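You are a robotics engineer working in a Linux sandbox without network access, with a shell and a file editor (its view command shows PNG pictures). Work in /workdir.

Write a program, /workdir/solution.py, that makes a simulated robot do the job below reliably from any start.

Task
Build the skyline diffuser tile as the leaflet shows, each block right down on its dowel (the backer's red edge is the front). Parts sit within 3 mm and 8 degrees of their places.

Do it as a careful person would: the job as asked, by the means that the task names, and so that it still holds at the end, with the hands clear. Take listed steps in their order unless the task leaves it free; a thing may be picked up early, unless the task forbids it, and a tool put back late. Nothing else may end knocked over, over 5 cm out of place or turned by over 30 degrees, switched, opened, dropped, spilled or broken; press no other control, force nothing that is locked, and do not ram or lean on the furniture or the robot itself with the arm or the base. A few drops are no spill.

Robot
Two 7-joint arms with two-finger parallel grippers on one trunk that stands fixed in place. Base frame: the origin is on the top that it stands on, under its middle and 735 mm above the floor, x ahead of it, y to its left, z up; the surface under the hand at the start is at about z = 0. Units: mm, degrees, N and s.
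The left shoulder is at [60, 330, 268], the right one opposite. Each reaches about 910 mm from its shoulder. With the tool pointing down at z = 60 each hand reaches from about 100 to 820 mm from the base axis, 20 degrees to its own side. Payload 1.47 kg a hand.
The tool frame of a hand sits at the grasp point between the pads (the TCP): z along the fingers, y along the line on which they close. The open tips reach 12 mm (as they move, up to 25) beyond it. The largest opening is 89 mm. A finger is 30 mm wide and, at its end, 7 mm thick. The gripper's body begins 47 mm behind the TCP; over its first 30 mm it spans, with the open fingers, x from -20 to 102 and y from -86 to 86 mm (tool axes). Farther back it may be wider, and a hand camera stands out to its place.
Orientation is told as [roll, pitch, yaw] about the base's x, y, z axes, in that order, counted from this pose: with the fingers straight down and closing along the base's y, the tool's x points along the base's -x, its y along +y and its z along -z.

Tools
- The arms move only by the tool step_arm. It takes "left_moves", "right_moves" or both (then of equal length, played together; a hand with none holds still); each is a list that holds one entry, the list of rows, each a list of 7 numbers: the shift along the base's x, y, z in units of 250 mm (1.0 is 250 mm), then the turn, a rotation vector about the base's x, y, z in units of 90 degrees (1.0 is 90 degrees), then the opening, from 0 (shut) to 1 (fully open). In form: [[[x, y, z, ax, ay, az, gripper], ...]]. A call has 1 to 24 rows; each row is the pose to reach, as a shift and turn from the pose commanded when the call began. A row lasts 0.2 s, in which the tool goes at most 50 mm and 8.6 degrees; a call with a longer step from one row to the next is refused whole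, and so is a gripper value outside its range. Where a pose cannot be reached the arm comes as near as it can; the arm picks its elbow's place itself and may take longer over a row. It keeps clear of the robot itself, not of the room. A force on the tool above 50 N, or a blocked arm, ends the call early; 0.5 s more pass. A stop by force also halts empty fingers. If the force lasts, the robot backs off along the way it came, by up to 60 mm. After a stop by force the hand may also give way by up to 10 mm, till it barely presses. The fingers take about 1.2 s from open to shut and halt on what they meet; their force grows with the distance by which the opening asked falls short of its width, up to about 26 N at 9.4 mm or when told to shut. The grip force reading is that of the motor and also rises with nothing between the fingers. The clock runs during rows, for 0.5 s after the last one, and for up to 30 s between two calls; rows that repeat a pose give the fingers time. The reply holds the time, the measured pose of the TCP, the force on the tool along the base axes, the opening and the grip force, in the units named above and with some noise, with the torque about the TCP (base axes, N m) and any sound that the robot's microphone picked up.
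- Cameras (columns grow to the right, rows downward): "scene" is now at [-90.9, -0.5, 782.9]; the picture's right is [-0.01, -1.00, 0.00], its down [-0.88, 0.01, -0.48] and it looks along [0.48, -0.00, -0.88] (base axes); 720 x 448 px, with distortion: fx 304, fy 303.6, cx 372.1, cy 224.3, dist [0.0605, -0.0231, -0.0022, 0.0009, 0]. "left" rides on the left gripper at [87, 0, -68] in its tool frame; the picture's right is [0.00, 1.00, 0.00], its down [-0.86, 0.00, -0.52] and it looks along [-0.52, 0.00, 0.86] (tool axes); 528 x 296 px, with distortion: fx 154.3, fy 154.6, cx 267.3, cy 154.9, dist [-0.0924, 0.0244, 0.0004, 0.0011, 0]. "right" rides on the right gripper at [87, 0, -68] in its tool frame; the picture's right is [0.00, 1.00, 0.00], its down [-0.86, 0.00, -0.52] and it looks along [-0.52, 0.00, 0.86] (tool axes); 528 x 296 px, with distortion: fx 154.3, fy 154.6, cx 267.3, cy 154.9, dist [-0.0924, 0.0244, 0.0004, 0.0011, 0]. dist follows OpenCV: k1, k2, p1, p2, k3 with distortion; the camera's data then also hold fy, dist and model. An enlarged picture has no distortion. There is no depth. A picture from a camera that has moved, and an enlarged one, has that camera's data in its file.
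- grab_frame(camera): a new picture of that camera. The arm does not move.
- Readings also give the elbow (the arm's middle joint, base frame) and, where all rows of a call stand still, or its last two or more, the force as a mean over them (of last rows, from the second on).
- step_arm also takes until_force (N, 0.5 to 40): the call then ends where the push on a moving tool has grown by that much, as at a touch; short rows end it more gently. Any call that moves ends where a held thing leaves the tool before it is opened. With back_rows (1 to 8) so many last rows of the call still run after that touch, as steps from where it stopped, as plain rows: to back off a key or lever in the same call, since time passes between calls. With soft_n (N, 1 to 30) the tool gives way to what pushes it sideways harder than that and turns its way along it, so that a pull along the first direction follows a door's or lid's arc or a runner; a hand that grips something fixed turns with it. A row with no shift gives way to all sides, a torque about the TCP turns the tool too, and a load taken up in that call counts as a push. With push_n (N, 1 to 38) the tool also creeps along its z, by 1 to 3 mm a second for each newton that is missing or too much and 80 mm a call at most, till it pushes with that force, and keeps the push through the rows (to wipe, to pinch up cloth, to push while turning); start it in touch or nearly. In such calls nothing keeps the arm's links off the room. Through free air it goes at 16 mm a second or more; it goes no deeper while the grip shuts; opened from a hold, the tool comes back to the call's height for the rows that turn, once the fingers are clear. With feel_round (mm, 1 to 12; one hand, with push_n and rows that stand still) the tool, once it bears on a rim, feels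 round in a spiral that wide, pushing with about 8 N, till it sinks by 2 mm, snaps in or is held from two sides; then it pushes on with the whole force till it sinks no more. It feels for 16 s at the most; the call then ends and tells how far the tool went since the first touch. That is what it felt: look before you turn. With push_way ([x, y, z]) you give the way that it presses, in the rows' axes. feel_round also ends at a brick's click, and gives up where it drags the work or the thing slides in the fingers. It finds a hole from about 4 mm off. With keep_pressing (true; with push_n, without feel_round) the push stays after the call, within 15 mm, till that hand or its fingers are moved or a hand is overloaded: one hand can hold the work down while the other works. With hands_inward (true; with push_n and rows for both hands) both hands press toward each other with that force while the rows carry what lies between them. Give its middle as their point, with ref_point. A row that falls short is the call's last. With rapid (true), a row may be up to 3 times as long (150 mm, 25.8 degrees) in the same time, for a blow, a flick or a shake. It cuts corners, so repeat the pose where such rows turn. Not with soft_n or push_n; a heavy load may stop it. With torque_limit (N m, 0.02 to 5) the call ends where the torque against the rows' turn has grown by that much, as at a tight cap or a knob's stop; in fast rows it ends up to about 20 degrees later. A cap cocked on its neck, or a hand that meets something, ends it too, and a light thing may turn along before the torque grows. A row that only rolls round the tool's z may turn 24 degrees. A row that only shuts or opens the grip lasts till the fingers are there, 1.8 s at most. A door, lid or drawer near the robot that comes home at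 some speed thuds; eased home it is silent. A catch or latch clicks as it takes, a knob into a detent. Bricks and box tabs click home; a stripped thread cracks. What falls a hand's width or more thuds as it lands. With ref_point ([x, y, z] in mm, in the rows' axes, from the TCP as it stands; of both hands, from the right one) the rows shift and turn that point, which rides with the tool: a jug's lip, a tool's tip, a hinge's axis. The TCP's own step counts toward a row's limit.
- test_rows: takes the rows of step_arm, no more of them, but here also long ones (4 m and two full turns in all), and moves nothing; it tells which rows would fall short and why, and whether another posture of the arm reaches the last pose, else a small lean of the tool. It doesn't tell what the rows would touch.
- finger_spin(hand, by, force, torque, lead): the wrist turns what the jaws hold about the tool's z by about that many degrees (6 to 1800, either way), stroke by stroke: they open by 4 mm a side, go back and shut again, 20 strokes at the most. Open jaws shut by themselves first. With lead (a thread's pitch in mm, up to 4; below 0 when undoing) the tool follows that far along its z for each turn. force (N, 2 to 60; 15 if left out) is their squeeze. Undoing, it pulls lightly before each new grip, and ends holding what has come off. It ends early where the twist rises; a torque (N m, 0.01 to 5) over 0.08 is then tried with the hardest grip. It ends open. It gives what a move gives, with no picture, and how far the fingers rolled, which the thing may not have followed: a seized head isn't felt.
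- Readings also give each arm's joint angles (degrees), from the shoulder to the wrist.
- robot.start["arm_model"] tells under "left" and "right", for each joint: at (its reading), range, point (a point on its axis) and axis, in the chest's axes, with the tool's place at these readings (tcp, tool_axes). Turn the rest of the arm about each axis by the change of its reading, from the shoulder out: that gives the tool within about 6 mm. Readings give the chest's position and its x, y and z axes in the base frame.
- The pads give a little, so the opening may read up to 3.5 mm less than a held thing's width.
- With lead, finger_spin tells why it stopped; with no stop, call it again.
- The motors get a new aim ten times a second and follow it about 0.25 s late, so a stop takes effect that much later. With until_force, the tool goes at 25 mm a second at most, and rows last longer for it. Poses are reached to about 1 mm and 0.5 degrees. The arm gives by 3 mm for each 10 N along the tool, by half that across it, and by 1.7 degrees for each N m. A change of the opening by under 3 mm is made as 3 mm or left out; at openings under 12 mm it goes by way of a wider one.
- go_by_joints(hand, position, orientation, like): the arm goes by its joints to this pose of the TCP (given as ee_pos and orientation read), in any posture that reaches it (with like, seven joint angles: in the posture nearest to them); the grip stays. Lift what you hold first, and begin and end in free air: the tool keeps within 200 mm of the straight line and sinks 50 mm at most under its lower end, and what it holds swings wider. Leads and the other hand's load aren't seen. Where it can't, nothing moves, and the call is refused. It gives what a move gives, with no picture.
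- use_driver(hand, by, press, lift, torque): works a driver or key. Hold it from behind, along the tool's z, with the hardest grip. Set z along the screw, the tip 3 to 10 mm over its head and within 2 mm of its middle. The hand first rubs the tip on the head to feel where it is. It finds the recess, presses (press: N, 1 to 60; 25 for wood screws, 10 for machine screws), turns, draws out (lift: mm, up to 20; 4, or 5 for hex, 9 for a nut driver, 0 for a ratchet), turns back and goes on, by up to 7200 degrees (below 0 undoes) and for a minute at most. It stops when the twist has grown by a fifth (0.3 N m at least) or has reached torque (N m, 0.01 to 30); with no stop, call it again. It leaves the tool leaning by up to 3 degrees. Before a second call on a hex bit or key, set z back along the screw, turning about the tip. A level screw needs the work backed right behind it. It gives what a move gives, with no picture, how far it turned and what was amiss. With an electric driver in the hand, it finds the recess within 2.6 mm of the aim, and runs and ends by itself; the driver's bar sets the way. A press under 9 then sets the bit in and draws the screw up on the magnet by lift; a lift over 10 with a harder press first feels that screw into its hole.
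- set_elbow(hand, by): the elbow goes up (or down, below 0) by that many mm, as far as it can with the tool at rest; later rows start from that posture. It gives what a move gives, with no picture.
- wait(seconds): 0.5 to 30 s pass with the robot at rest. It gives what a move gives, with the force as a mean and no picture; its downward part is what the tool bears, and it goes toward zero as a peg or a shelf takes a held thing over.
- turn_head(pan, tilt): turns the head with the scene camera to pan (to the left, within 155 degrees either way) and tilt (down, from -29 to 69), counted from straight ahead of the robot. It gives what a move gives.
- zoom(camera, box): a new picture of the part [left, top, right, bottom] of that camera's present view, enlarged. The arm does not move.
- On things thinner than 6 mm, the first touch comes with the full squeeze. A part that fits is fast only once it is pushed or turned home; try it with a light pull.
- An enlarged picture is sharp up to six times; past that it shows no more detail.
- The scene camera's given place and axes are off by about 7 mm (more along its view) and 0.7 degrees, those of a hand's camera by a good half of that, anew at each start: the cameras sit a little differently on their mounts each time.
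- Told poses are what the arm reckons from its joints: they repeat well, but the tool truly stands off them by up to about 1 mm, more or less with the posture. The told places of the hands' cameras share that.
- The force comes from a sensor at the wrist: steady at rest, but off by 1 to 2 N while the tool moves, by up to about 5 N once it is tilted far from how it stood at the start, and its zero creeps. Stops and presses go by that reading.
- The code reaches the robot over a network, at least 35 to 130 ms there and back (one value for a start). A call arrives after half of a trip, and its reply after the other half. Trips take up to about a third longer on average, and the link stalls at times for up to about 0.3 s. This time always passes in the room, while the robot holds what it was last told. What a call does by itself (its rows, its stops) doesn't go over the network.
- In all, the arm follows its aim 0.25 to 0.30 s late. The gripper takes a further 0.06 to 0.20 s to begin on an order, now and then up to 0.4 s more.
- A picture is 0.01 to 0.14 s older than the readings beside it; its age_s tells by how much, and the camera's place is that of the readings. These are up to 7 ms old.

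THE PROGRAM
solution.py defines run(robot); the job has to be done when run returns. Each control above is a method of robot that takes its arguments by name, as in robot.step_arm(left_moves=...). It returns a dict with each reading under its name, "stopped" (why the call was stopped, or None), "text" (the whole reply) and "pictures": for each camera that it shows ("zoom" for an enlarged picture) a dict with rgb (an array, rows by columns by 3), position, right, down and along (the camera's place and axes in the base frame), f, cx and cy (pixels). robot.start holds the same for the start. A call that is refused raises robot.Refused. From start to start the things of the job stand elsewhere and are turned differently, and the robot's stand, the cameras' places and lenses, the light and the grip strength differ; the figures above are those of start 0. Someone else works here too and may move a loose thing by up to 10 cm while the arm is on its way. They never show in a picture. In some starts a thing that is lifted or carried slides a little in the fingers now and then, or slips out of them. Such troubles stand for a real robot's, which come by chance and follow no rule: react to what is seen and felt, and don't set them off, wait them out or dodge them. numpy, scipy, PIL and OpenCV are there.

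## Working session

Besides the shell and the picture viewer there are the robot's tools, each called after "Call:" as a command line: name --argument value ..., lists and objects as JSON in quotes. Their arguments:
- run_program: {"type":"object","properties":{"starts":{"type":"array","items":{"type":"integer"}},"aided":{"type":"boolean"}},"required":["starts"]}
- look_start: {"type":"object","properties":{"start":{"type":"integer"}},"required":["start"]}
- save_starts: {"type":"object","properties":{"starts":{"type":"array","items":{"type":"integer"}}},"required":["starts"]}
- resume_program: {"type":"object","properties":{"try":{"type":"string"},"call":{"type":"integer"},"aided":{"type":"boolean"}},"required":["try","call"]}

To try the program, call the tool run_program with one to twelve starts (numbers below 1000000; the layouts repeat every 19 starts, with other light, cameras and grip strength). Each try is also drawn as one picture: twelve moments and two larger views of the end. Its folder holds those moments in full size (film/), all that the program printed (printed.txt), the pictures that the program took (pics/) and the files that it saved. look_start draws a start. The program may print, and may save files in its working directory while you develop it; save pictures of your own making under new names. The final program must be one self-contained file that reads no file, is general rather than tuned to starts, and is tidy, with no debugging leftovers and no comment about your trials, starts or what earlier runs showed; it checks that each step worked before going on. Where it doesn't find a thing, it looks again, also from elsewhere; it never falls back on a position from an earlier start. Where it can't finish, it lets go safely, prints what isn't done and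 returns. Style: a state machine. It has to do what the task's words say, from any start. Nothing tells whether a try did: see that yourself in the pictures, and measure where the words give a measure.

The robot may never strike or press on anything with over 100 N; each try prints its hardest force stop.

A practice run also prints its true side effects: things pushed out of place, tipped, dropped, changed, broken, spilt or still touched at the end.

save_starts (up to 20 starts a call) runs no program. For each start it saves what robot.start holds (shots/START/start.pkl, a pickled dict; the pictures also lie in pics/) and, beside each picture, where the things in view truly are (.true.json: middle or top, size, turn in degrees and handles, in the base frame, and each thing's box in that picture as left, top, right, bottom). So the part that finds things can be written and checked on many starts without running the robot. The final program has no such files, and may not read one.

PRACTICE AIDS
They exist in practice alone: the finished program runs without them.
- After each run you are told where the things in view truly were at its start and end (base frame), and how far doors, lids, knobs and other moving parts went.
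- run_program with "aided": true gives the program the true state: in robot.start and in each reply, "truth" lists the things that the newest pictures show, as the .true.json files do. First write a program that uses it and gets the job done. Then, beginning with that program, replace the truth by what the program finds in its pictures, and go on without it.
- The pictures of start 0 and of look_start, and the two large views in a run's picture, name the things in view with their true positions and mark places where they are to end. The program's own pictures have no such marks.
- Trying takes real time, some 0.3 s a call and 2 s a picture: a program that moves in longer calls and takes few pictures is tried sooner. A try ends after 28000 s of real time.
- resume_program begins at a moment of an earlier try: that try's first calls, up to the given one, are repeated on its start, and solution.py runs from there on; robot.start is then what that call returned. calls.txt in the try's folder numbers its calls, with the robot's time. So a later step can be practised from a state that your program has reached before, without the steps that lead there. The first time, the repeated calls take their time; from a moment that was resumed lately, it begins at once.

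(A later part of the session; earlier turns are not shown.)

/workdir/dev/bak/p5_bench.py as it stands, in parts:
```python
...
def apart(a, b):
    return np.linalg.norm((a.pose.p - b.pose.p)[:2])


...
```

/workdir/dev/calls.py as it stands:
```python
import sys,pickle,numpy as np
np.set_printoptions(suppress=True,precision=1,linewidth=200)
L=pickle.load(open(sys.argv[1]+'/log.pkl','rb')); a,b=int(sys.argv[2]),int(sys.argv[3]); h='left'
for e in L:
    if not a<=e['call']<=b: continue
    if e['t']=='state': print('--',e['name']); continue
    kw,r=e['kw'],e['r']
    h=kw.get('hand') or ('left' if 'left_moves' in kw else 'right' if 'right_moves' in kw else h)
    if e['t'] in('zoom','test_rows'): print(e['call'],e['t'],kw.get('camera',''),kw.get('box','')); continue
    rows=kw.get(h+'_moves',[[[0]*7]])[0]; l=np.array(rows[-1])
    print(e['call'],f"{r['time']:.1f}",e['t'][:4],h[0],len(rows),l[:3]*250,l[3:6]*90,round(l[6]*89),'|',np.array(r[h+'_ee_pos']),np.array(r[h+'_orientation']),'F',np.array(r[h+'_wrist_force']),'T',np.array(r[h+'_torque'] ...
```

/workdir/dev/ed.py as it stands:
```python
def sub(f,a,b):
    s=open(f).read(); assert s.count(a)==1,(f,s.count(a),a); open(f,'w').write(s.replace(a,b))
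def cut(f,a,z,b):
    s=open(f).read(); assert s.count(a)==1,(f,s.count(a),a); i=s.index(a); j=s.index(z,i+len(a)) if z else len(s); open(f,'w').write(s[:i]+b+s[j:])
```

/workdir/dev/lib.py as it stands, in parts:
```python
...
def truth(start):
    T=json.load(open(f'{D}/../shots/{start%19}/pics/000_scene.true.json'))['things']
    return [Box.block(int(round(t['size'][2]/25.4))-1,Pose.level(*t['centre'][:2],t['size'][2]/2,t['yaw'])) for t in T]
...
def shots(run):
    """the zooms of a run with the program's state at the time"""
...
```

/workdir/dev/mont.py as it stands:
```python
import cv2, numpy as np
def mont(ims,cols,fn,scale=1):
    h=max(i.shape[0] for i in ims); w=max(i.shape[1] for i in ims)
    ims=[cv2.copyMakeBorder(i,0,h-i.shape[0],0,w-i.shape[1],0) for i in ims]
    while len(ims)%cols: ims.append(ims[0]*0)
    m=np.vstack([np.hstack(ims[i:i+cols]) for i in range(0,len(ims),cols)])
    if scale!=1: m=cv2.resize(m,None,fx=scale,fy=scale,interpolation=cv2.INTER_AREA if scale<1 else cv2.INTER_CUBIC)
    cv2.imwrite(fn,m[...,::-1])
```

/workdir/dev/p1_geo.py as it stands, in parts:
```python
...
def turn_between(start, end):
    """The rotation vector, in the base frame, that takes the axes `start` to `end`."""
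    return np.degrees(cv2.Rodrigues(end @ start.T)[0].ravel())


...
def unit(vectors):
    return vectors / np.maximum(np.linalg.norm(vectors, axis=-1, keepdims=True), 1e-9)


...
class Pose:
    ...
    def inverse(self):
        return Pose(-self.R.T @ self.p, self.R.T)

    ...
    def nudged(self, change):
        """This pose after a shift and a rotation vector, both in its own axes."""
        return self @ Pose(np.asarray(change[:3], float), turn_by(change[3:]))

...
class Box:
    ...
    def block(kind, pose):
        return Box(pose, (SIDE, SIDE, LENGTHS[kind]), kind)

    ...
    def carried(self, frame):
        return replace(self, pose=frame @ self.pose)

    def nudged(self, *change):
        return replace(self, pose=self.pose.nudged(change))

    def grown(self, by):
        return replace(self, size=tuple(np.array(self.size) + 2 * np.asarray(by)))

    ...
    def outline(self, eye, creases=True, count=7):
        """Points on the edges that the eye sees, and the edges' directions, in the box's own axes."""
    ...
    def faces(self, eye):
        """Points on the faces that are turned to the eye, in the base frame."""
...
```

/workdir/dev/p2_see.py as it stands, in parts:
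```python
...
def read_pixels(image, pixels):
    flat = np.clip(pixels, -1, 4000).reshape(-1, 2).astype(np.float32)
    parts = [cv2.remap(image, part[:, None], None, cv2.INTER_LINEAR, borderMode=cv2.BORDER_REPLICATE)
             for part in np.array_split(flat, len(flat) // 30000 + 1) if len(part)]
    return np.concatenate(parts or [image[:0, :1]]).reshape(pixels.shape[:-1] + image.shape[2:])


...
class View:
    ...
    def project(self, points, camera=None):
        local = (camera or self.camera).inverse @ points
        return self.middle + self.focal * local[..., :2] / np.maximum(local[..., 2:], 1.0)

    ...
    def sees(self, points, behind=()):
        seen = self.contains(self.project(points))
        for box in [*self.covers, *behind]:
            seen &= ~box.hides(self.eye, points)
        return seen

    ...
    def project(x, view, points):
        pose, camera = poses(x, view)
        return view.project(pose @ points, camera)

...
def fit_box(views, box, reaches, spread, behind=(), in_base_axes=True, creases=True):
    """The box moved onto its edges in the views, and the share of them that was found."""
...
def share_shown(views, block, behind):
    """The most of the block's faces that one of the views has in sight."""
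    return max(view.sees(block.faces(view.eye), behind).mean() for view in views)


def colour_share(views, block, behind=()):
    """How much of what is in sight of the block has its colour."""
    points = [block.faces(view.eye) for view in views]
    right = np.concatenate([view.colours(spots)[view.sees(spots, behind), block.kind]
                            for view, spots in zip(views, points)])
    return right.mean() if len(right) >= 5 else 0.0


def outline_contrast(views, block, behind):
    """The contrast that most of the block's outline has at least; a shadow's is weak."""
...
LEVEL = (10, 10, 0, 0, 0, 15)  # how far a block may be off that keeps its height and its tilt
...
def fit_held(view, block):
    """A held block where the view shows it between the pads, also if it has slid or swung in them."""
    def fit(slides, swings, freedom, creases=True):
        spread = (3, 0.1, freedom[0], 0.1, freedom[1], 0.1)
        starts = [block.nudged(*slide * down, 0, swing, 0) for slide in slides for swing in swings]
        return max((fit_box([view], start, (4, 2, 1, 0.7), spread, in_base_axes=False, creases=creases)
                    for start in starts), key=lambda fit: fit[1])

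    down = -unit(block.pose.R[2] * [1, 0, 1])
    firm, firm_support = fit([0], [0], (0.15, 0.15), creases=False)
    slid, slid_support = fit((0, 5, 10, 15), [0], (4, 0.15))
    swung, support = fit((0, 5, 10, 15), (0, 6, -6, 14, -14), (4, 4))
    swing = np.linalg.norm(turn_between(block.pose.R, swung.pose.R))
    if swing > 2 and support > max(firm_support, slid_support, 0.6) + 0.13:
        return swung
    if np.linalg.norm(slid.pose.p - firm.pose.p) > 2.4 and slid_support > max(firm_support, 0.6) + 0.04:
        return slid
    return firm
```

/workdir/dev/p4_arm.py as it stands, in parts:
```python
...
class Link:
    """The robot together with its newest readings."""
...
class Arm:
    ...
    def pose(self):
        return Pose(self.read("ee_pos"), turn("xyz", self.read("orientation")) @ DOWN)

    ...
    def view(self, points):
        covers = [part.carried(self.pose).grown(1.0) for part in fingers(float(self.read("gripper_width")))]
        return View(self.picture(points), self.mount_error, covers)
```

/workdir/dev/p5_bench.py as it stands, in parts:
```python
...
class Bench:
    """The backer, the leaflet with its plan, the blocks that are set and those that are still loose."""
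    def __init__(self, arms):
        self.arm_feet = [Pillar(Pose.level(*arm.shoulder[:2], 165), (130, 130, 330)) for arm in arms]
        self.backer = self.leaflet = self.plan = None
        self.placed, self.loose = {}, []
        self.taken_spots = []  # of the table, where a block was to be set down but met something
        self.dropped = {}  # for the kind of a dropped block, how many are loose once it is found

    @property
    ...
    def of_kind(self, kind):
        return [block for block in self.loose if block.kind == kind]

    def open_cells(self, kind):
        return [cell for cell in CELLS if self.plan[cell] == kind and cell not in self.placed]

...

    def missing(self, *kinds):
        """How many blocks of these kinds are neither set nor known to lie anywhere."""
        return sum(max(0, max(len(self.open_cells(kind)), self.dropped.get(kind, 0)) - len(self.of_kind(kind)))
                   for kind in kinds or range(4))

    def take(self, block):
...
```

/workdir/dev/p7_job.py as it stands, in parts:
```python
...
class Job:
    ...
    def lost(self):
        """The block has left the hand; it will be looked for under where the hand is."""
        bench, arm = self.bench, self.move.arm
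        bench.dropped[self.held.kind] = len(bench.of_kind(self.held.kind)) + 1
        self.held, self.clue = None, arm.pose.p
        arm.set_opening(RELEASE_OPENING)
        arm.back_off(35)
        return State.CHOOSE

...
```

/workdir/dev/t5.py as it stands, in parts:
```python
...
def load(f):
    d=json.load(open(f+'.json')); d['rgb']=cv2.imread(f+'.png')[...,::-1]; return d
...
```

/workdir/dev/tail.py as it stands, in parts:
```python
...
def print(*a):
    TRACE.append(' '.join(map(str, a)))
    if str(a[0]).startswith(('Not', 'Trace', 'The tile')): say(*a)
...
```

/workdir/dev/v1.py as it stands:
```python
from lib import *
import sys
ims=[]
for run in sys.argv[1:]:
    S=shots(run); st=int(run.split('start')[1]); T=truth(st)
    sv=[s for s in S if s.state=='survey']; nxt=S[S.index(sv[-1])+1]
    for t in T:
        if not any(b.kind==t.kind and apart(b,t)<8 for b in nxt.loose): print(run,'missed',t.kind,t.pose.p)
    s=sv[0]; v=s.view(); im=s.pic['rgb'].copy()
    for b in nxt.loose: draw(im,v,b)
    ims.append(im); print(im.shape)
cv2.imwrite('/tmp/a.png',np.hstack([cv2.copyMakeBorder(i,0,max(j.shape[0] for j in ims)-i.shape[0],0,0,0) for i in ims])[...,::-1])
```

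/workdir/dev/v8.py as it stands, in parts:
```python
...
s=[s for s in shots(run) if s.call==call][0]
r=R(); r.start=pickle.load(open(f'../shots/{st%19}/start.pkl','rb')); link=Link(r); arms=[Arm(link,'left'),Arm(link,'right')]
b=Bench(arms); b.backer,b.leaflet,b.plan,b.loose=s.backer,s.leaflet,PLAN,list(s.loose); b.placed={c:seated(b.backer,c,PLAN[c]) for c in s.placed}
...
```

View /tmp/a.png

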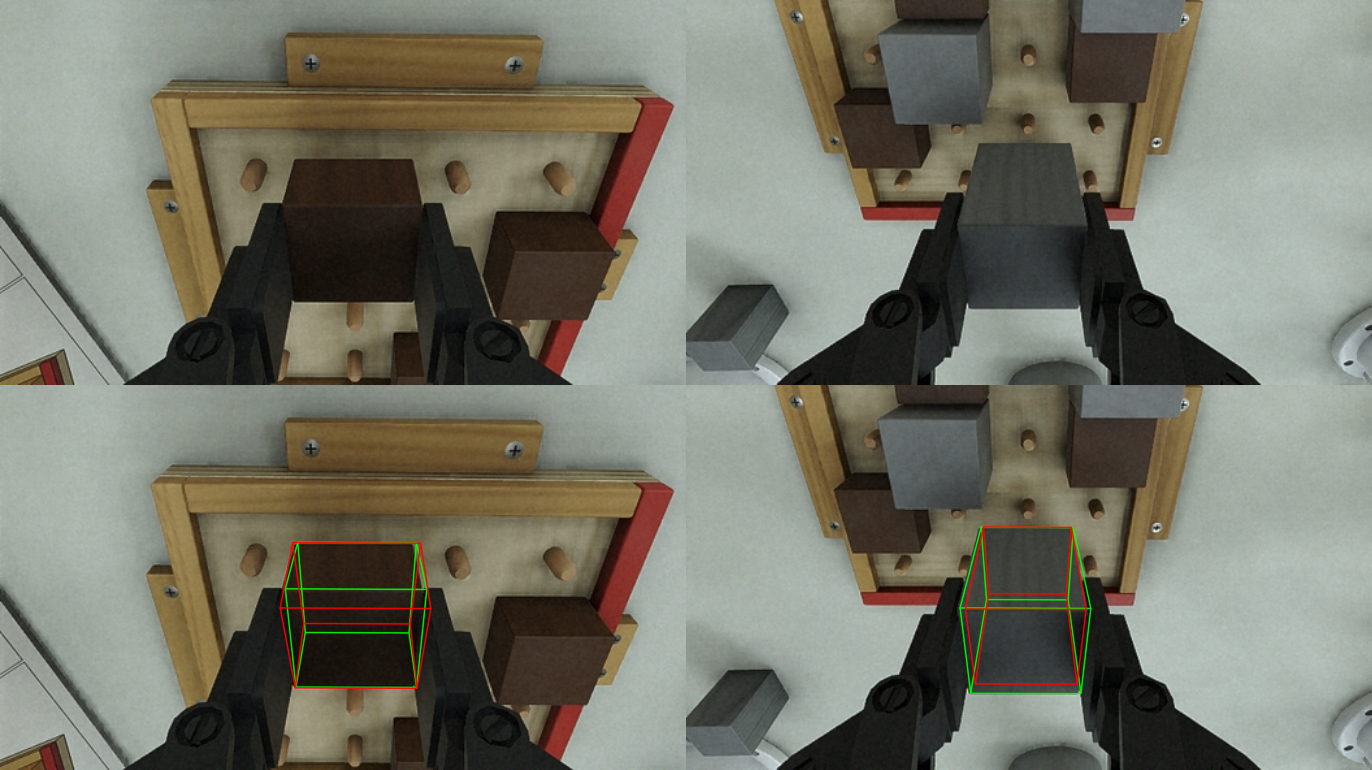

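```bash
cd /workdir/dev; grep -h 'aim->' ../runs/018_*/trace.txt | awk '{print}' | python3 -c "
import sys,re
import numpy as np
n=0
for l in sys.stdin:
    m=re.findall(r'\[([-0-9. ]+)\]',l); p=np.array(m[0].split(),float); r=np.array(m[1].split(),float); n+=1
    if abs(p[2])>1.2 or np.abs(r).max()>1 or abs(p[0])>3: print(l[:110].rstrip())
print(n)
"; cat > v11.py <<'E'
from lib import *
import sys
def parts(view, block):
    def fit(slides, swings, freedom, creases=True):
        spread = (3, 0.1, freedom[0], 0.1, freedom[1], 0.1)
        starts = [block.nudged(*slide * down, 0, swing, 0) for slide in slides for swing in swings]
        return max((fit_box([view], start, (4, 2, 1, 0.7), spread, in_base_axes=False, creases=creases) for start in starts), key=lambda fit: fit[1])
    down = -unit(block.pose.R[2] * [1, 0, 1])
    return [fit([0], [0], (0.15, 0.15), creases=False),fit([0], [0], (0.15, 0.15)),fit((0, 5, 10, 15), [0], (4, 0.15)),fit((0, 5, 10, 15), (0, 6, -6, 14, -14), (4, 4))]
for run in sys.argv[1:]:
    for s in shots(run):
        if s.state!='aim': continue
        v=s.view(); b=s.held.carried(s.tool); F=parts(v,b)
        def n(x):
            p,_=x.outline(v.eye); return v.sees(x.pose@p).sum()
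        if max(F[2][1],F[3][1])>F[1][1]+.06: print(run[:3],run[9:],s.call,'k',b.kind,*[f'| {(b.pose.inverse@x.pose.p).round(1)[[0,2]]} s{sc:.2f} r{np.linalg.norm(turn_between(b.pose.R,x.pose.R)):.1f} n{n(x)}' for x,sc in F])
E
cd ../runs; R=$(ls -d 018_* 015_*); cd ../dev; python3 v11.py $R
```

```text
229 t474 cpu0.2 aim->SEAT held [-1.1 -0.  -2.6] [0.  0.2 0. ] ['tile[-0.5 -0.5] -0.15 s0.96']
454 t907 cpu0.2 aim->SET_DOWN held [-1.  -0.   1.7] [ 0.  -0.1  0. ]
79 t143 cpu0.2 aim->SEAT held [-2.3 -0.   4.9] [ 0. 11.  0.] ['tile[0.6 0. ] -0.16 s0.93']
95 t167 cpu0.3 aim->SEAT held [-2.1 -0.1  4.9] [ 0. 11.  0.] ['tile[1.1 0.1] -0.17 s0.82']
111 t192 cpu0.2 aim->SEAT held [-1.8 -0.1  4.9] [ 0. 11.  0.] ['tile[0.9 0.2] -0.17 s0.83']
126 t215 cpu0.2 aim->SET_DOWN held [-1.9 -0.2  5. ] [ 0. 11.  0.]
210 t374 cpu0.2 aim->SEAT held [ 6.4 -0.  -7.9] [ 0.   3.1 -0. ] ['tile[ 0.2 -0.3] -0.15 s0.93']
226 t401 cpu0.2 aim->SEAT held [ 6.7  0.1 -7.9] [ 0.   3.1 -0. ] ['tile[ 0.1 -0.5] -0.19 s0.86']
205
015 38 141 k 1 | [0.  0.1] s0.93 r0.1 n35 | [-0.1  0.1] s0.91 r0.1 n35 | [-0.7  0.9] s1.00 r0.1 n35 | [-0.8  1. ] s1.00 r0.4 n35
015 40 94 k 0 | [-0.1  0.1] s0.86 r0.1 n35 | [0.4 0.1] s0.80 r0.0 n35 | [-0.8  1.2] s1.00 r0.1 n35 | [-1.1  1.4] s1.00 r0.8 n35
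015 40 128 k 1 | [-0.3  0.2] s1.00 r0.0 n35 | [0.  0.2] s0.86 r0.2 n35 | [-0.9  1.1] s1.00 r0.2 n35 | [-0.9  1. ] s1.00 r0.5 n35
015 40 214 k 2 | [-1.6 -0. ] s0.71 r0.0 n35 | [-1.8 -0.2] s0.71 r0.2 n35 | [-0.6 -1.9] s0.97 r0.1 n35 | [-0.6 -2. ] s0.94 r0.3 n35
015 40 250 k 3 | [0.3 0.2] s0.86 r0.2 n35 | [0.2 0.2] s0.89 r0.2 n35 | [-0.5  1.1] s0.97 r0.1 n35 | [-0.5  1. ] s0.94 r0.1 n35
015 40 302 k 3 | [-0.   0.2] s0.82 r0.1 n35 | [-0.1  0.2] s0.89 r0.1 n35 | [-0.7  0.9] s0.94 r0.1 n35 | [-0.7  1. ] s0.97 r0.2 n35
015 47 89 k 0 | [ 0. -0.] s0.65 r0.0 n33 | [-0.6 -0.1] s0.80 r0.1 n35 | [ 0. -2.] s0.94 r0.1 n35 | [ 0.  -1.8] s1.00 r1.8 n35
015 47 173 k 1 | [-0.2  0.1] s0.57 r0.0 n35 | [1.1 0.1] s0.61 r0.0 n33 | [-1.5  1.3] s0.80 r0.1 n35 | [-1.5  1.3] s0.83 r0.2 n35
015 47 273 k 2 | [-0.7  0.2] s0.77 r0.0 n33 | [-0.6  0.3] s0.88 r0.1 n33 | [-1.5  0.9] s1.00 r0.1 n33 | [-1.6  1.1] s0.97 r0.4 n32
015 47 365 k 3 | [0.4 0.2] s0.96 r0.2 n35 | [0.6 0.2] s0.91 r0.2 n35 | [-0.2  1.1] s1.00 r0.1 n35 | [-0.2  1. ] s0.97 r0.2 n35
015 50 54 k 0 | [0.2 0.1] s0.93 r0.1 n35 | [0.4 0. ] s0.83 r0.1 n35 | [-0.2  0.6] s0.94 r0.1 n35 | [-0.6  0.9] s0.97 r0.7 n35
015 50 132 k 1 | [-0.7  0.2] s0.82 r0.0 n35 | [-0.7  0.2] s0.86 r0.0 n35 | [-1.3  1.2] s1.00 r0.1 n35 | [-1.3  1.2] s0.97 r0.3 n35
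015 50 148 k 1 | [-0.9  0.2] s0.96 r0.0 n35 | [-0.7  0.2] s0.83 r0.1 n35 | [-1.3  0.9] s0.89 r0.1 n35 | [-1.3  0.8] s0.91 r0.4 n35
015 50 165 k 1 | [0.1 0.1] s0.86 r0.1 n35 | [0.5 0.1] s0.80 r0.1 n35 | [-0.5  1. ] s0.94 r0.2 n35 | [-0.5  0.9] s0.91 r0.6 n35
015 50 215 k 2 | [-0.3  0.2] s0.93 r0.1 n35 | [0.3 0.2] s0.89 r0.2 n35 | [-0.7  1.1] s0.97 r0.2 n35 | [-0.6  0.9] s0.97 r0.5 n35
015 50 267 k 3 | [-1.3  0. ] s0.57 r0.0 n35 | [0.2 0.1] s0.67 r0.2 n33 | [-1.5  1.5] s0.86 r0.3 n35 | [-1.2  1.1] s0.86 r0.7 n35
015 50 284 k 3 | [-1.6  0.1] s0.50 r0.2 n35 | [-0.6  0.1] s0.57 r0.1 n35 | [-2.1  1.5] s0.77 r0.2 n35 | [-2.   1.2] s0.83 r0.5 n35
015 51 74 k 0 | [0.3 0.1] s1.00 r0.0 n35 | [0.5 0.1] s0.91 r0.0 n35 | [-0.2  0.9] s1.00 r0.1 n35 | [-0.4  1.1] s1.00 r0.7 n35
015 51 125 k 1 | [0.9 0.1] s0.54 r0.0 n35 | [ 1.2 -0. ] s0.57 r0.1 n35 | [0.  0.9] s0.66 r0.2 n35 | [ 4.3 -5.7] s0.72 r3.3 n29
015 51 229 k 2 | [0.4 0.1] s0.68 r0.1 n35 | [0.6 0. ] s0.60 r0.1 n35 | [-0.5  0.9] s0.77 r0.2 n35 | [-0.4  0.7] s0.77 r0.5 n35
015 51 246 k 3 | [0.  0.1] s0.79 r0.2 n35 | [0.3 0.1] s0.80 r0.3 n35 | [-0.3  0.5] s0.91 r0.3 n35 | [-0.2  0.3] s0.89 r0.6 n35
015 51 298 k 3 | [-0.1  0.2] s0.93 r0.1 n35 | [-0.3  0.1] s0.83 r0.0 n35 | [-1.   1.1] s0.97 r0.2 n35 | [-1.1  1.3] s0.97 r0.4 n37
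015 67 208 k 2 | [-0.6  0.2] s0.93 r0.1 n35 | [-0.3  0.2] s0.89 r0.2 n35 | [-1.  1.] s0.97 r0.2 n35 | [-1.   0.9] s0.97 r0.4 n35
015 67 313 k 3 | [-1.8  0. ] s0.39 r0.1 n35 | [-1.8 -0. ] s0.40 r0.1 n35 | [ 1.9 -9.9] s1.00 r0.1 n33 | [  1.9 -10. ] s1.00 r0.2 n33
018 114 42 k 0 | [-0.2  0.1] s0.96 r0.0 n35 | [0.2 0.1] s0.77 r0.1 n35 | [-0.8  1. ] s1.00 r0.1 n35 | [-1.1  1.3] s1.00 r0.8 n35
018 114 228 k 1 | [-2.2 -0.1] s0.70 r0.0 n37 | [-2.4 -0.2] s0.70 r0.2 n37 | [-1.  -2.7] s1.00 r0.1 n35 | [-1.  -2.7] s1.00 r0.2 n35
018 114 261 k 1 | [-1.   0.1] s0.82 r0.0 n35 | [-1.   0.1] s0.86 r0.0 n35 | [-1.5  1.1] s0.89 r0.1 n35 | [-1.7  1.4] s0.94 r0.5 n35
018 114 278 k 1 | [-0.6  0.2] s0.96 r0.0 n35 | [-0.4  0.2] s0.91 r0.1 n35 | [-1.   0.8] s1.00 r0.1 n35 | [-1.   0.7] s1.00 r0.3 n35
018 114 406 k 3 | [-1.9  0. ] s0.79 r0.1 n35 | [-2.4 -0.2] s0.73 r0.3 n37 | [-1.2 -1.9] s1.00 r0.0 n35 | [-1.2 -1.9] s1.00 r0.0 n35
018 115 43 k 0 | [0.1 0.1] s0.75 r0.0 n35 | [0.  0.1] s0.80 r0.1 n35 | [-0.7  1. ] s0.94 r0.0 n35 | [-0.7  0.9] s0.94 r0.0 n35
018 115 112 k 1 | [-0.9  0.1] s0.91 r0.1 n39 | [-0.6  0.2] s0.90 r0.2 n39 | [-1.3  1. ] s1.00 r0.2 n39 | [-1.3  0.8] s1.00 r0.5 n39
018 115 192 k 2 | [0.1 0.2] s0.86 r0.1 n35 | [0.4 0.1] s0.86 r0.2 n35 | [-0.3  0.8] s0.94 r0.2 n35 | [-0.2  0.6] s0.94 r0.4 n35
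018 115 209 k 2 | [-0.2  0.2] s0.71 r0.1 n35 | [0.5 0.2] s0.86 r0.2 n35 | [-0.7  1.2] s1.00 r0.2 n35 | [-0.6  1.1] s1.00 r0.5 n35
018 115 244 k 2 | [0.4 0.1] s0.54 r0.0 n35 | [0.4 0.3] s0.74 r0.1 n35 | [-0.4  1. ] s0.86 r0.0 n35 | [-0.5  1. ] s0.86 r0.2 n35
018 115 261 k 3 | [-1.1  0.2] s0.96 r0.2 n35 | [-0.9  0.1] s0.91 r0.3 n35 | [-1.5  0.7] s1.00 r0.3 n35 | [-1.5  0.5] s1.00 r0.4 n35
018 115 278 k 3 | [-0.2  0.1] s0.50 r0.2 n35 | [-0.3  0.1] s0.71 r0.1 n35 | [-1.4  1. ] s0.77 r0.2 n35 | [-1.3  0.9] s0.80 r0.3 n35
018 116 147 k 1 | [-0.3  0.2] s0.96 r0.0 n31 | [-0.1  0.2] s0.84 r0.1 n31 | [-0.9  0.9] s0.86 r0.1 n35 | [-0.6  0.7] s1.00 r0.9 n31
018 116 233 k 2 | [-1.5  0.1] s0.73 r0.0 n33 | [-0.6  0.3] s0.64 r0.2 n33 | [-2.6  1.7] s1.00 r0.1 n33 | [-2.6  1.6] s1.00 r0.1 n33
018 117 77 k 0 | [0.5 0.1] s0.93 r0.0 n35 | [0.9 0. ] s0.80 r0.1 n31 | [-0.1  0.7] s0.94 r0.1 n35 | [-0.3  1. ] s0.91 r1.1 n35
018 117 144 k 1 | [-0.1  0. ] s0.68 r0.0 n35 | [-0.   0.2] s0.66 r0.1 n35 | [-1.4  1.7] s0.94 r0.1 n35 | [-1.4  1.6] s1.00 r0.5 n35
018 117 161 k 1 | [-0.1  0.1] s0.79 r0.1 n35 | [0.3 0. ] s0.83 r0.2 n35 | [-0.1  0.4] s0.86 r0.2 n35 | [-0.9  0.8] s0.94 r0.9 n35
018 117 179 k 2 | [-0.8  0.1] s0.71 r0.0 n35 | [0.2 0.2] s0.74 r0.2 n35 | [-1.2  1.4] s1.00 r0.3 n35 | [-1.1  1.2] s1.00 r0.6 n35
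018 117 196 k 2 | [-0.6  0.2] s1.00 r0.1 n35 | [-0.2  0.2] s0.86 r0.2 n35 | [-1.  1.] s1.00 r0.2 n35 | [-1.   0.9] s1.00 r0.5 n35
018 117 232 k 2 | [-0.7  0.1] s0.71 r0.1 n35 | [-0.4  0.2] s0.76 r0.1 n33 | [-1.6  1.1] s0.91 r0.1 n35 | [-1.7  1.3] s0.89 r0.2 n35
018 117 249 k 3 | [-0.2  0.1] s0.73 r0.2 n33 | [0.  0.1] s0.64 r0.2 n33 | [-1.   0.9] s0.83 r0.3 n35 | [-0.8  0.6] s0.86 r0.5 n35
018 117 284 k 3 | [-0.9  0.1] s0.71 r0.1 n35 | [0.  0.2] s0.74 r0.3 n35 | [-1.1  1.2] s1.00 r0.3 n35 | [-0.9  0.9] s0.97 r0.6 n35
018 117 301 k 3 | [-0.5  0.2] s0.89 r0.1 n35 | [-0.6  0.2] s0.86 r0.1 n35 | [-1.2  1.2] s0.97 r0.1 n35 | [-1.3  1.3] s0.97 r0.2 n35
018 118 177 k 1 | [-0.5  0.2] s0.96 r0.0 n31 | [0.4 0.3] s0.74 r0.1 n31 | [-1.5  1.2] s1.00 r0.2 n31 | [-1.4  1.1] s1.00 r0.6 n31
018 118 247 k 2 | [-0.3  0.1] s0.69 r0.1 n33 | [0.8 0.2] s0.64 r0.1 n33 | [-1.2  1.3] s1.00 r0.1 n35 | [-1.1  1.2] s1.00 r0.3 n35
018 118 281 k 3 | [0.2 0.2] s1.00 r0.2 n33 | [0.6 0.1] s0.88 r0.3 n33 | [-0.   0.7] s1.00 r0.3 n33 | [0.1 0.4] s1.00 r0.6 n33
018 119 77 k 0 | [0.3 0. ] s0.54 r0.0 n35 | [ 0.5 -0. ] s0.60 r0.1 n35 | [0.3 0.3] s0.63 r0.1 n35 | [-2.7  4.7] s0.80 r10.9 n35
018 119 141 k 0 | [0.3 0.1] s0.54 r0.0 n35 | [0.2 0.1] s0.57 r0.1 n35 | [-0.5  0.9] s0.74 r0.1 n35 | [-3.  5.] s0.80 r10.7 n35
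018 119 208 k 1 | [0.2 0.1] s0.58 r0.1 n31 | [0.2 0.1] s0.68 r0.1 n31 | [-0.7  1.2] s0.60 r0.0 n35 | [ 4.6 -7.6] s0.77 r3.1 n30
018 119 241 k 1 | [-0.5  0. ] s0.65 r0.0 n30 | [-0.5  0. ] s0.70 r0.0 n30 | [-1.1  0.9] s0.67 r0.0 n30 | [-6.  8.] s0.89 r2.8 n35
018 119 276 k 2 | [-0.4  0.1] s0.68 r0.1 n35 | [0.5 0.1] s0.64 r0.2 n33 | [-0.9  1.5] s0.94 r0.2 n35 | [-0.8  1.2] s0.94 r0.6 n35
018 120 179 k 2 | [0.4 0.1] s0.75 r0.1 n35 | [0.4 0.1] s0.77 r0.1 n35 | [0.1 0.4] s0.80 r0.0 n35 | [-0.9  1.2] s0.86 r1.2 n37
018 120 214 k 2 | [-1.1  0.2] s0.93 r0.1 n35 | [-0.7  0.1] s0.89 r0.2 n35 | [-1.3  0.7] s0.97 r0.2 n35 | [-1.2  0.4] s0.94 r0.5 n35
018 120 234 k 2 | [-0.5  0.1] s0.64 r0.1 n35 | [-0.2  0.3] s0.89 r0.2 n35 | [-1.3  1.1] s1.00 r0.1 n35 | [-1.3  1.2] s1.00 r0.1 n35
018 120 269 k 3 | [-0.8  0.2] s0.89 r0.2 n35 | [-0.4  0.2] s0.91 r0.3 n35 | [-1.2  1. ] s0.97 r0.2 n35 | [-1.1  0.8] s1.00 r0.4 n35
018 121 42 k 0 | [0.2 0.1] s0.93 r0.0 n35 | [0.7 0.1] s0.83 r0.1 n35 | [-0.3  1. ] s1.00 r0.1 n35 | [-0.6  1.2] s1.00 r1.0 n35
018 121 100 k 0 | [0.1 0.1] s1.00 r0.1 n35 | [0.5 0.1] s0.91 r0.0 n35 | [-0.4  1.1] s1.00 r0.1 n35 | [-0.7  1.3] s1.00 r0.8 n35
018 121 117 k 1 | [-0.7  0.2] s0.93 r0.0 n35 | [-0.4  0.1] s0.86 r0.1 n35 | [-1.1  0.7] s1.00 r0.2 n35 | [-1.1  0.7] s1.00 r0.5 n35
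018 121 134 k 1 | [0.2 0.1] s0.83 r0.0 n31 | [0.1 0.1] s0.87 r0.0 n31 | [-0.7  1.2] s0.97 r0.1 n35 | [-0.7  1.2] s0.97 r0.4 n35
018 122 180 k 1 | [-0.1  0.2] s0.79 r0.0 n35 | [-0.   0.2] s0.86 r0.1 n35 | [-0.9  1.4] s0.94 r0.0 n35 | [-0.9  1.4] s0.97 r0.2 n35
018 122 213 k 1 | [-0.1  0.2] s1.00 r0.0 n35 | [-0.1  0.2] s0.89 r0.0 n35 | [-0.8  1.2] s0.97 r0.0 n35 | [-0.8  1.2] s0.97 r0.1 n35
018 122 230 k 1 | [-0.2  0.2] s0.78 r0.0 n30 | [-0.2  0.1] s0.83 r0.0 n30 | [-0.8  0.8] s0.87 r0.1 n29 | [-0.9  0.9] s0.90 r0.3 n29
018 122 264 k 2 | [-0.3  0.2] s0.89 r0.1 n35 | [-0.1  0.2] s0.89 r0.2 n35 | [-0.9  1.1] s1.00 r0.1 n35 | [-0.9  1. ] s1.00 r0.3 n35
018 122 299 k 2 | [0.4 0.1] s0.65 r0.0 n34 | [0.4 0.3] s0.79 r0.1 n33 | [-0.5  1. ] s0.86 r0.1 n35 | [-0.1  1.9] s0.88 r4.1 n33
018 122 352 k 3 | [-1.   0.2] s0.89 r0.2 n35 | [-0.9  0.2] s0.91 r0.2 n35 | [-1.5  0.9] s1.00 r0.1 n35 | [-1.5  0.8] s0.97 r0.2 n35
018 122 370 k 3 | [-0.6  0.2] s0.71 r0.1 n35 | [-0.2  0.3] s0.89 r0.3 n35 | [-1.   1.2] s1.00 r0.2 n35 | [-0.9  1. ] s0.97 r0.3 n35
018 123 259 k 1 | [1.7 0.3] s0.50 r0.1 n20 | [1.7 0.3] s0.50 r0.1 n20 | [0.1 0.9] s1.00 r0.0 n20 | [0.1 0.8] s1.00 r0.3 n20
018 123 275 k 1 | [-1.  -0.2] s0.82 r0.0 n35 | [-1.  -0.2] s0.86 r0.0 n35 | [-0.4 -1.3] s1.00 r0.1 n35 | [-0.3 -1.4] s1.00 r0.6 n35
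018 123 402 k 3 | [-1.2  0.2] s0.75 r0.1 n35 | [-0.6  0.2] s0.86 r0.3 n35 | [-1.5  1.2] s1.00 r0.2 n35 | [-1.4  1. ] s1.00 r0.4 n35
018 124 169 k 1 | [-1.1  0.2] s0.96 r0.0 n35 | [-0.8  0.2] s0.91 r0.1 n35 | [-1.6  0.9] s1.00 r0.1 n35 | [-1.6  0.8] s1.00 r0.5 n35
018 124 189 k 1 | [0.5 0.2] s1.00 r0.0 n30 | [1.3 0.3] s0.83 r0.1 n30 | [-0.2  1.1] s1.00 r0.2 n29 | [-0.2  1. ] s1.00 r0.5 n29
018 124 207 k 2 | [-0.2  0.2] s0.86 r0.1 n35 | [0.1 0.1] s0.80 r0.2 n35 | [-0.7  0.8] s0.94 r0.2 n35 | [-0.6  0.6] s0.94 r0.5 n35
018 124 261 k 2 | [-0.8  0.2] s1.00 r0.1 n35 | [-0.3  0.1] s0.94 r0.3 n33 | [-1.   0.8] s1.00 r0.3 n35 | [-0.9  0.5] s1.00 r0.7 n35
018 125 140 k 1 | [-0.1  0.1] s0.86 r0.1 n35 | [0.3 0.1] s0.83 r0.1 n35 | [-0.6  0.9] s0.83 r0.1 n35 | [-0.5  0.7] s0.91 r0.9 n35
018 125 210 k 2 | [0.3 0.2] s0.89 r0.1 n35 | [0.3 0.2] s0.91 r0.1 n35 | [-0.5  1. ] s1.00 r0.0 n35 | [-0.5  1. ] s1.00 r0.0 n35
018 125 245 k 2 | [-0.8  0.1] s0.82 r0.1 n35 | [-0.3  0.2] s0.89 r0.2 n35 | [-1.5  1.1] s0.97 r0.1 n35 | [-1.4  1. ] s0.97 r0.2 n35
018 125 262 k 3 | [-0.7  0.1] s0.71 r0.1 n35 | [-0.1  0.3] s0.89 r0.3 n35 | [-1.   1.3] s0.97 r0.2 n35 | [-1.   1.1] s0.97 r0.4 n35
```

```bash
cd /workdir/dev; python3 - <<'E'
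from ed import *
sub('p2_see.py','if swing > 2 and support > max(firm_support, slid_support, 0.6) + 0.13:','if swing > 2 and support > max(firm_support, slid_support, 0.77) + 0.13:')
E
cd ../runs; for r in 123 118 120 124 125; do echo == $r; grep -B2 -A0 'grip->CHOOSE' 018_start$r/trace.txt | grep -v -e 'choose->' -e '^--' -e 'grip->' | cut -c1-230; done
```

```text
== 123
51 t89 cpu0.6 approach->GRIP right k0 [156.6 225.7  12.7] up1.0 tilt0 g2.0 c8.1 -> (2, 0) miss[0, 0, 0, 0] 
    right hand would fall short: row 1, 2, 3, 4, 5 (row 1: the arm would meet the other arm; short by 96.0 mm and 1.0 degrees; another posture of the arm reaches the last pose)
54 t94 cpu0.7 approach->GRIP right k0 [156.5 225.8  12.7] up1.0 tilt15 g2.4 c10.2 -> (2, 0) miss[0, 0, 0, 0] 
    right hand would fall short: row 1, 2, 3, 4 (row 1: the arm would meet the other arm; short by 88.0 mm and 9.0 degrees; another posture of the arm reaches the last pose)
57 t101 cpu0.7 approach->GRIP right k0 [157.3 226.4  12.7] up1.0 tilt0 g2.0 c12.7 -> (2, 0) miss[0, 0, 0, 0] 
    right hand would fall short: row 1, 2, 3, 4, 5 (row 1: the arm would meet the other arm; short by 125.0 mm and 3.0 degrees; another posture of the arm reaches the last pose)
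60 t112 cpu0.7 approach->GRIP right k0 [156.4 226.9  12.7] up1.0 tilt15 g2.4 c10.3 -> (2, 0) miss[0, 0, 0, 0] 
    right hand would fall short: row 1, 2, 3, 4 (row 1: the arm would meet the other arm; short by 80.0 mm and 8.0 degrees; another posture of the arm reaches the last pose)
202 t407 cpu0.5 approach->GRIP right k1 [147.2 243.7  19.1] up-0.0 tilt0 g0.4 c9.7 -> [ 245.  -164.6   19.1] miss[0, 0, 0, 0] 
    right hand would fall short: row 1, 2, 3, 4 (row 1: the arm would meet the other arm; short by 51.0 mm and 0.0 degrees; another posture of the arm reaches the last pose)
206 t434 cpu0.5 approach->GRIP left-150 k1 [146.6 244.3  19.1] up-0.0 tilt15 g0.5 c18.2 -> [420.  410.4  19.1] miss[0, 0, 0, 0] 
    left hand would fall short: row 3, 4 (row 3: the arm would meet the robot's body; short by 29.0 mm and 0.0 degrees; another posture of the arm reaches the last pose)
210 t476 cpu0.6 approach->GRIP right k1 [147.  243.5  19.1] up-0.0 tilt15 g0.5 c13.3 -> [ 445.  -339.6   19.1] miss[0, 0, 0, 0] 
    right hand would fall short: row 1, 2, 3, 4 (row 1: the arm would meet the other arm; short by 32.0 mm and 3.0 degrees; another posture of the arm reaches the last pose)
213 t504 cpu0.7 approach->GRIP right k1 [147.1 243.   19.1] up-0.0 tilt30 g3.1 c21.1 -> [420.  410.4  19.1] miss[0, 0, 0, 0] 
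    right hand would fall short: row 1, 2, 3, 4 (row 1: the arm would meet the other arm; short by 14.0 mm and 3.0 degrees; another posture of the arm reaches the last pose)
301 t738 cpu0.8 approach->GRIP left k2 [ 214.2 -250.5   38.1] up1.0 tilt0 g0.0 c5.3 -> (3, 3) miss[0, 0, 0, 0] 
    left hand would fall short: row 1, 2, 3, 4, 5, 6 (row 1: the arm would meet the other arm; short by 45.0 mm and 0.0 degrees; another posture of the arm reaches the last pose)
== 118
165 t290 cpu0.4 approach->GRIP right k1 [192.4 272.1  25.4] up1.0 tilt0 g1.0 c9.1 -> (3, 0) miss[0, 0, 0, 0] 
    right hand would fall short: row 1, 2, 3, 4 (row 1: the arm would meet the other arm; short by 62.0 mm and 0.0 degrees; another posture of the arm reaches the last pose)
== 120
134 t243 cpu0.4 approach->GRIP right k1 [139.4 254.3  25.4] up1.0 tilt0 g1.0 c7.2 -> (3, 0) miss[0, 0, 0, 0] 
    right hand would fall short: row 1, 2, 3, 4 (row 1: the arm would meet the other arm; short by 79.0 mm and 0.0 degrees; another posture of the arm reaches the last pose)
222 t407 cpu0.4 approach->GRIP left k2 [ 177.6 -289.4   38.1] up1.0 tilt0 g0.0 c7.5 -> (1, 2) miss[0, 0, 0, 0] 
    left hand would fall short: row 1, 2, 3, 4 (row 1: the arm would meet the other arm; short by 7.0 mm and 0.0 degrees; another posture of the arm reaches the last pose)
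== 124
176 t350 cpu0.7 approach->GRIP left k1 [ 113.7 -240.9   25.4] up1.0 tilt15 g1.2 c14.0 -> (2, 2) miss[0, 0, 0, 0] 
    left hand would fall short: row 1, 2, 3, 4 (row 1: the arm would meet the other arm; short by 101.0 mm and 7.0 degrees; another posture of the arm reaches the last pose)
== 125
148 t258 cpu0.5 approach->GRIP left k1 [ 188.4 -205.7   25.4] up1.0 tilt0 g0.0 c4.6 -> (2, 2) miss[0, 0, 0, 0] 
    left hand would fall short: row 1, 2, 3, 4 (row 1: the arm would meet the other arm; short by 82.0 mm and 0.0 degrees; another posture of the arm reaches the last pose)
```

```bash
cd /workdir/runs; sed -n 1,8p 018_start122/trace.txt | cut -c1-300; echo; grep -n -A14 'seat->LOST' 018_start114/trace.txt | cut -c1-260; grep -A26 'carry->LOST' 018_start114/trace.txt | cut -c1-260; cd ../dev; python3 v1.py 018_start122
```

```text
3 t4 cpu0.3 find_backer->CALIBRATE  
28 t40 cpu2.6 calibrate->READ_PLAN [339.2  10.4] -6.71 [ 3.2 -2.   0.2 -0.2 -0.2  0.1] [339.2  11.4] -6.62 [-3.4  0.2 -0.1  0.1 -0.4  0.6] scene [  7.2   6.8 -11.5   0.6   0.2  -0.1] 
29 t40 cpu0.4 read_plan->SURVEY OBPGPGOBBOGPGPBO [564.7 -83.1 132.5] 
31 t40 cpu2.6 survey->CHOOSE  miss[0, 1, 0, 0] 
31 t40 cpu0.0 choose->SEARCH  
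91 t184 cpu44.7 search->CHOOSE  miss[0, 0, 0, 0] ['fallen k1 n3 none', 'fallen k1 n4 none', 'fallen k1 n3 none', 'fallen k1 n4 none', 'fallen k1 n4 none', 'fallen k1 n2 none', 'fallen k1 n2 none']
91 t184 cpu2.0 choose->APPROACH right k0 [ 293.7 -125.7   12.7] up1.0 tilt0 g1.2 c2.2 -> (1, 3) 
93 t193 cpu0.7 approach->GRIP right k0 [ 294.3 -125.4   12.7] up1.0 tilt0 g1.2 c2.3 -> (1, 3) miss[0, 0, 0, 0] 

12:62 t101 cpu0.0 seat->LOST off [ 1.  -0.3 14.1] 
13-64 t105 cpu0.0 lost->CHOOSE  
14-64 t105 cpu0.0 choose->SEARCH left k0 [ 225.7 -134.2   12.7] up1.0 tilt0 g1.2 c4.4 -> (1, 3) 
15-169 t371 cpu98.1 search->CHOOSE  miss[0, 0, 0, 0] ['fallen k0 n4 [351.3 -51.1  26.3] ax[-0.  0.  1.]', 'fallen k0 n4 none', 'fallen k0 n4 none', 'fallen k0 n4 none', 'fallen k0 n4 none', 'fallen k0 n4 none', 'fallen k0 n4 none', 'fallen k0 n4 none', 'fallen
16-169 t371 cpu1.8 choose->APPROACH left k0 [264.9 201.1  12.7] up1.0 tilt0 g1.2 c7.6 -> (2, 0) 
17-171 t377 cpu0.7 approach->GRIP left k0 [265.  200.8  12.7] up1.0 tilt0 g1.2 c7.9 -> (2, 0) miss[0, 0, 0, 0] 
18-181 t392 cpu0.2 aim->SEAT held [-0.2 -0.  -0.1] [ 0.   0.2 -0. ] ['tile[-0.3 -1.1] -0.03 s0.88']
19-182 t395 cpu0.0 seat->RELEASE off [ 0.1 -0.2 -0. ] 
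20-184 t398 cpu1.1 choose->APPROACH left k2 [357.2 267.5  38.1] up1.0 tilt0 g0.0 c0.9 -> [395.  409.7  38.1] 
21-187 t405 cpu0.6 approach->GRIP left k2 [356.9 267.9  38.1] up1.0 tilt0 g0.0 c0.8 -> [395.  409.7  38.1] miss[0, 0, 0, 0] 
22-196 t418 cpu0.2 aim->SET_DOWN held [ 0.2 -0.1  0.1] [-0.  -0.1  0. ] 
23-197 t421 cpu0.0 set_down->RELEASE off [ 0.3 -0.3 -0.1] 
24-199 t424 cpu0.1 choose->APPROACH left k0 [362.5 203.3  12.7] up1.0 tilt0 g1.2 c2.3 -> (0, 1) 
25-202 t428 cpu0.7 approach->GRIP left k0 [363.1 203.4  12.7] up1.0 tilt0 g1.2 c2.2 -> (0, 1) miss[0, 0, 0, 0] 
26-213 t446 cpu0.2 aim->SEAT held [-0.5  0.1 -0.3] [ 0. -0. -0.] ['tile[-0.9 -0.4] -0.29 s0.96']
382 t764 cpu0.0 carry->LOST  
384 t768 cpu0.0 lost->CHOOSE  
384 t768 cpu0.0 choose->SEARCH left k3 [475.2 319.1  50.8] up1.0 tilt0 g0.0 c1.9 -> (3, 1) 
394 t791 cpu9.0 search->CHOOSE  miss[0, 0, 0, 0] ['fallen k3 n4 [448.  335.   19.1] ax[0.6 0.8 0. ]']
394 t791 cpu0.3 choose->APPROACH right k3 [ 376.9 -244.4   50.8] up1.0 tilt0 g0.0 c1.3 -> (2, 3) 
397 t799 cpu0.7 approach->GRIP right k3 [ 376.4 -244.5   50.8] up1.0 tilt0 g0.0 c1.3 -> (2, 3) miss[0, 0, 0, 0] 
407 t813 cpu0.2 aim->SEAT held [-1.4 -0.2 -0.2] [0.  0.2 0. ] ['tile[0.5 0.2] -0.03 s0.91']
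414 t830 cpu0.0 seat->RELEASE off [-0.1 -0.9  2.6] ['[ 0.3  0.4 53.4]>[ 0.6  0.3 53.3] c[13.7 15.2]', '[-0.1 -0.5  2.9]>[-0.1 -0.9  2.6] c[-3.9  8. ]']
416 t834 cpu0.3 choose->APPROACH right k3 [ 414.5 -340.5   50.8] up1.0 tilt0 g0.0 c2.3 -> (0, 2) 
419 t838 cpu0.8 approach->GRIP right k3 [ 414.5 -340.3   50.8] up1.0 tilt0 g0.0 c2.3 -> (0, 2) miss[0, 0, 0, 0] 
429 t854 cpu0.2 aim->SEAT held [-0.1 -0.1 -0.1] [0.  0.1 0. ] ['tile[0.1 0.1] 0.02 s0.85']
431 t862 cpu0.0 seat->RELEASE off [ 0.8 -0.   0.1] 
433 t866 cpu0.4 choose->APPROACH left k3 [448.  335.   19.1] up0.0 tilt30 g0.4 c27.2 -> [495.  384.7  50.8] 
437 t878 cpu0.5 approach->GRIP left k3 [447.7 334.4  19.1] up0.0 tilt30 g0.4 c27.1 -> [495.  384.7  50.8] miss[0, 0, 0, 0] 
443 t891 cpu0.0 grip->APPROACH  
445 t892 cpu0.5 approach->GRIP left k3 [448.  334.5  19.1] up0.0 tilt45 g2.6 c33.0 -> [495.  384.7  50.8] miss[0, 0, 0, 0] 
454 t907 cpu0.2 aim->SET_DOWN held [-1.  -0.   1.7] [ 0.  -0.1  0. ] 
455 t910 cpu0.0 set_down->RELEASE off [ 0.1 -0.1  1. ] 
457 t913 cpu0.3 choose->APPROACH left k3 [495.  384.7  50.8] up1.0 tilt0 g0.0 c3.0 -> (3, 1) 
460 t920 cpu0.4 approach->GRIP left k3 [495.3 386.   50.8] up1.0 tilt0 g0.0 c3.1 -> (3, 1) miss[0, 0, 0, 0] 
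470 t936 cpu0.2 aim->SEAT held [-0.9 -0.1 -0.7] [ 0. -0.  0.] ['tile[ 0.8 -0.4] -0.03 s0.90']
472 t945 cpu0.0 seat->RELEASE off [ 0.3 -0.2 -0.1] 
474 t948 cpu0.0 choose->INSPECT left k3 [495.3 386.   50.8] up1.0 tilt0 g0.0 c3.1 -> (3, 1) 
The tile is built: all sixteen blocks are down on their dowels.
482 t963 cpu0.4 inspect->DONE  
018_start122 missed 1 [ 313.  -310.    25.5]
(450, 720, 3)
```

View /tmp/a.png

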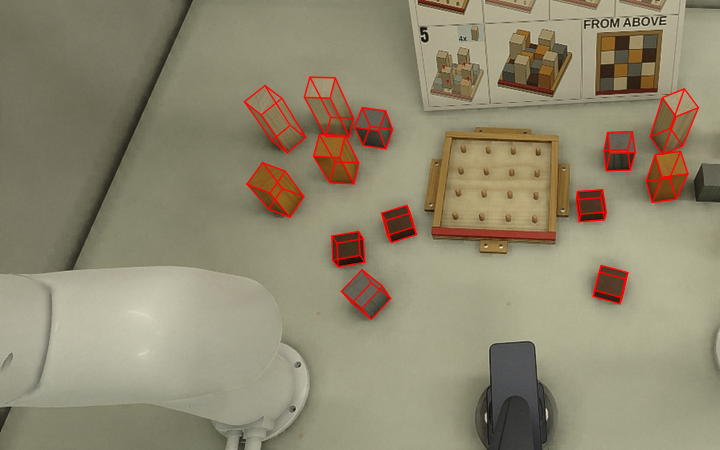

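```bash
cd /workdir/dev; python3 - <<'E'
from ed import *
sub('p5_bench.py','''        self.dropped = {}  # for the kind of a dropped block, how many are loose once it is found
''','''        self.dropped = {}  # for the kind of a dropped block, how many will be known once it is found
''')
sub('p5_bench.py','''        return sum(max(0, max(len(self.open_cells(kind)), self.dropped.get(kind, 0)) - len(self.of_kind(kind)))
                   for kind in kinds or range(4))
''','''        return sum(max(0, max(4, self.dropped.get(kind, 0)) - self.known(kind)) for kind in kinds or range(4))
''')
sub('p5_bench.py','''    def missing(self, *kinds):
''','''    def known(self, kind):
        return sum(block.kind == kind for block in [*self.loose, *self.placed.values()])

    def missing(self, *kinds):
''')
sub('p7_job.py','len(bench.of_kind(self.held.kind)) + 1','bench.known(self.held.kind) + 1')
E
python3 calls.py ../runs/018_start114 437 444 | cut -c1-260
cat > v12.py <<'E'
from lib import *
import sys
class R: pass
# survey misses: details for each true block
for run in sys.argv[1:]:
    st=int(run.split('start')[1]); S=shots(run); T=truth(st); sv=[s for s in S if s.state=='survey']; nxt=S[S.index(sv[-1])+1]
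    r=R(); r.start=pickle.load(open(f'../shots/{st%19}/start.pkl','rb')); link=Link(r); arms=[Arm(link,'left'),Arm(link,'right')]
    for t in T:
        if any(b.kind==t.kind and apart(b,t)<8 for b in nxt.loose): continue
        s=sv[int(t.pose.p[1]<0)]; v=s.view(); b=Bench(arms); b.backer,b.leaflet=s.backer,s.leaflet
        beh=b.fixed+[o.grown(1) for o in T if o is not t]
        x,sup=fit_box([v],t,(4,2,1),LEVEL,beh)
        print(run,t.kind,t.pose.p,'sup',round(sup,2),'col',round(colour_share([v],x,beh),2),'shown',round(share_shown([v],x,beh),2),'con',round(outline_contrast([v],x,beh),3))
        print(read_pixels(v.hue,v.project(t.faces(v.eye)))[::4].round(2).tolist())
        print('  instead',[(o.kind,o.pose.p.round()) for o in nxt.loose if apart(o,t)<60])
    for o in nxt.loose:
        if not any(o.kind==t.kind and apart(o,t)<8 for t in T): print(run,'ghost',o.kind,o.pose.p)
E
cd ../runs; R=$(ls -d 018_* 017_* 016_* 015_*); cd ../dev; python3 v12.py $R
```

```text
437 zoom left [194, 21, 338, 170]
-- grip
438 test_rows  
439 881.2 step l 9 [  29.9   35.5 -213.2] [-23.   19.2  -0.2] 52 | [478.2 370.5  87.3] [  -0.3  -30.  -129.8] F [ 0.4  0.  -0.3] T [-10.  70. -40.] w 52.1  
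440 884.4 step l 13 [  0.    0.  -55.2] [0. 0. 0.] 52 | [478.  370.2  32.2] [  -0.3  -30.  -129.9] F [ 0.4  0.  -0.3] T [-30.  70. -40.] w 52.1  
441 zoom left [200, 138, 332, 248]
442 889.9 step l 24 [-28.6 -34.2 257.2] [ 21.8 -18.2  -0. ] 52 | [449.3 336.  289.8] [  -0.2   -1.6 -129.7] F [ 0.3 -0.2 -0.3] T [ 30.  60. -20.] w 52.1  
443 890.9 step l 2 [-1.6 -1.9 11.2] [ 1.2 -1.  -0. ] 52 | [447.9 334.4 300.5] [   0.1    0.2 -129.7] F [ 0.5 -0.3 -0.2] T [ 50.  80. -30.] w 52.4  
-- approach
444 891.7 go_b l 1 [0 0 0] [0 0 0] 0 | [447.9 334.5 300.3] [   0.1    0.1 -129.7] F [ 0.5 -0.2 -0.3] T [ 30.  80. -30.] w 52.4  
016_start3 ghost 3 [552.24 216.22  50.8 ]
017_start11 3 [ 378. -257.   51.] sup 0.78 col 1.0 shown 1.0 con 0.157
[[-0.8899999856948853, 0.1899999976158142, 0.3199999928474426], [-0.6299999952316284, 0.17000000178813934, 0.3100000023841858], [-0.5400000214576721, 0.14000000059604645, 0.2800000011920929], [-0.09000000357627869, 0.07999999821186066, 0.07000000029802322], [-0.07000000029802322, 0.07000000029802322, 0.07000000029802322]]
  instead [(0, array([ 377., -257.,   13.]))]
017_start11 ghost 0 [ 377.26 -257.16   12.7 ]
017_start3 ghost 3 [552.21 216.17  50.8 ]
018_start122 1 [ 313.  -310.    25.5] sup 0.97 col 0.37 shown 1.0 con 0.357
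[[-1.2699999809265137, 0.05000000074505806, 0.11999999731779099], [-1.4299999475479126, 0.07999999821186066, 0.11999999731779099], [-1.2100000381469727, 0.07000000029802322, 0.10999999940395355], [-1.190000057220459, -0.0, 0.09000000357627869], [-1.0099999904632568, 0.0, 0.07999999821186066], [-0.4399999976158142, 0.0, -0.029999999329447746], [-0.4699999988079071, 0.009999999776482582, -0.019999999552965164]]
  instead []
```

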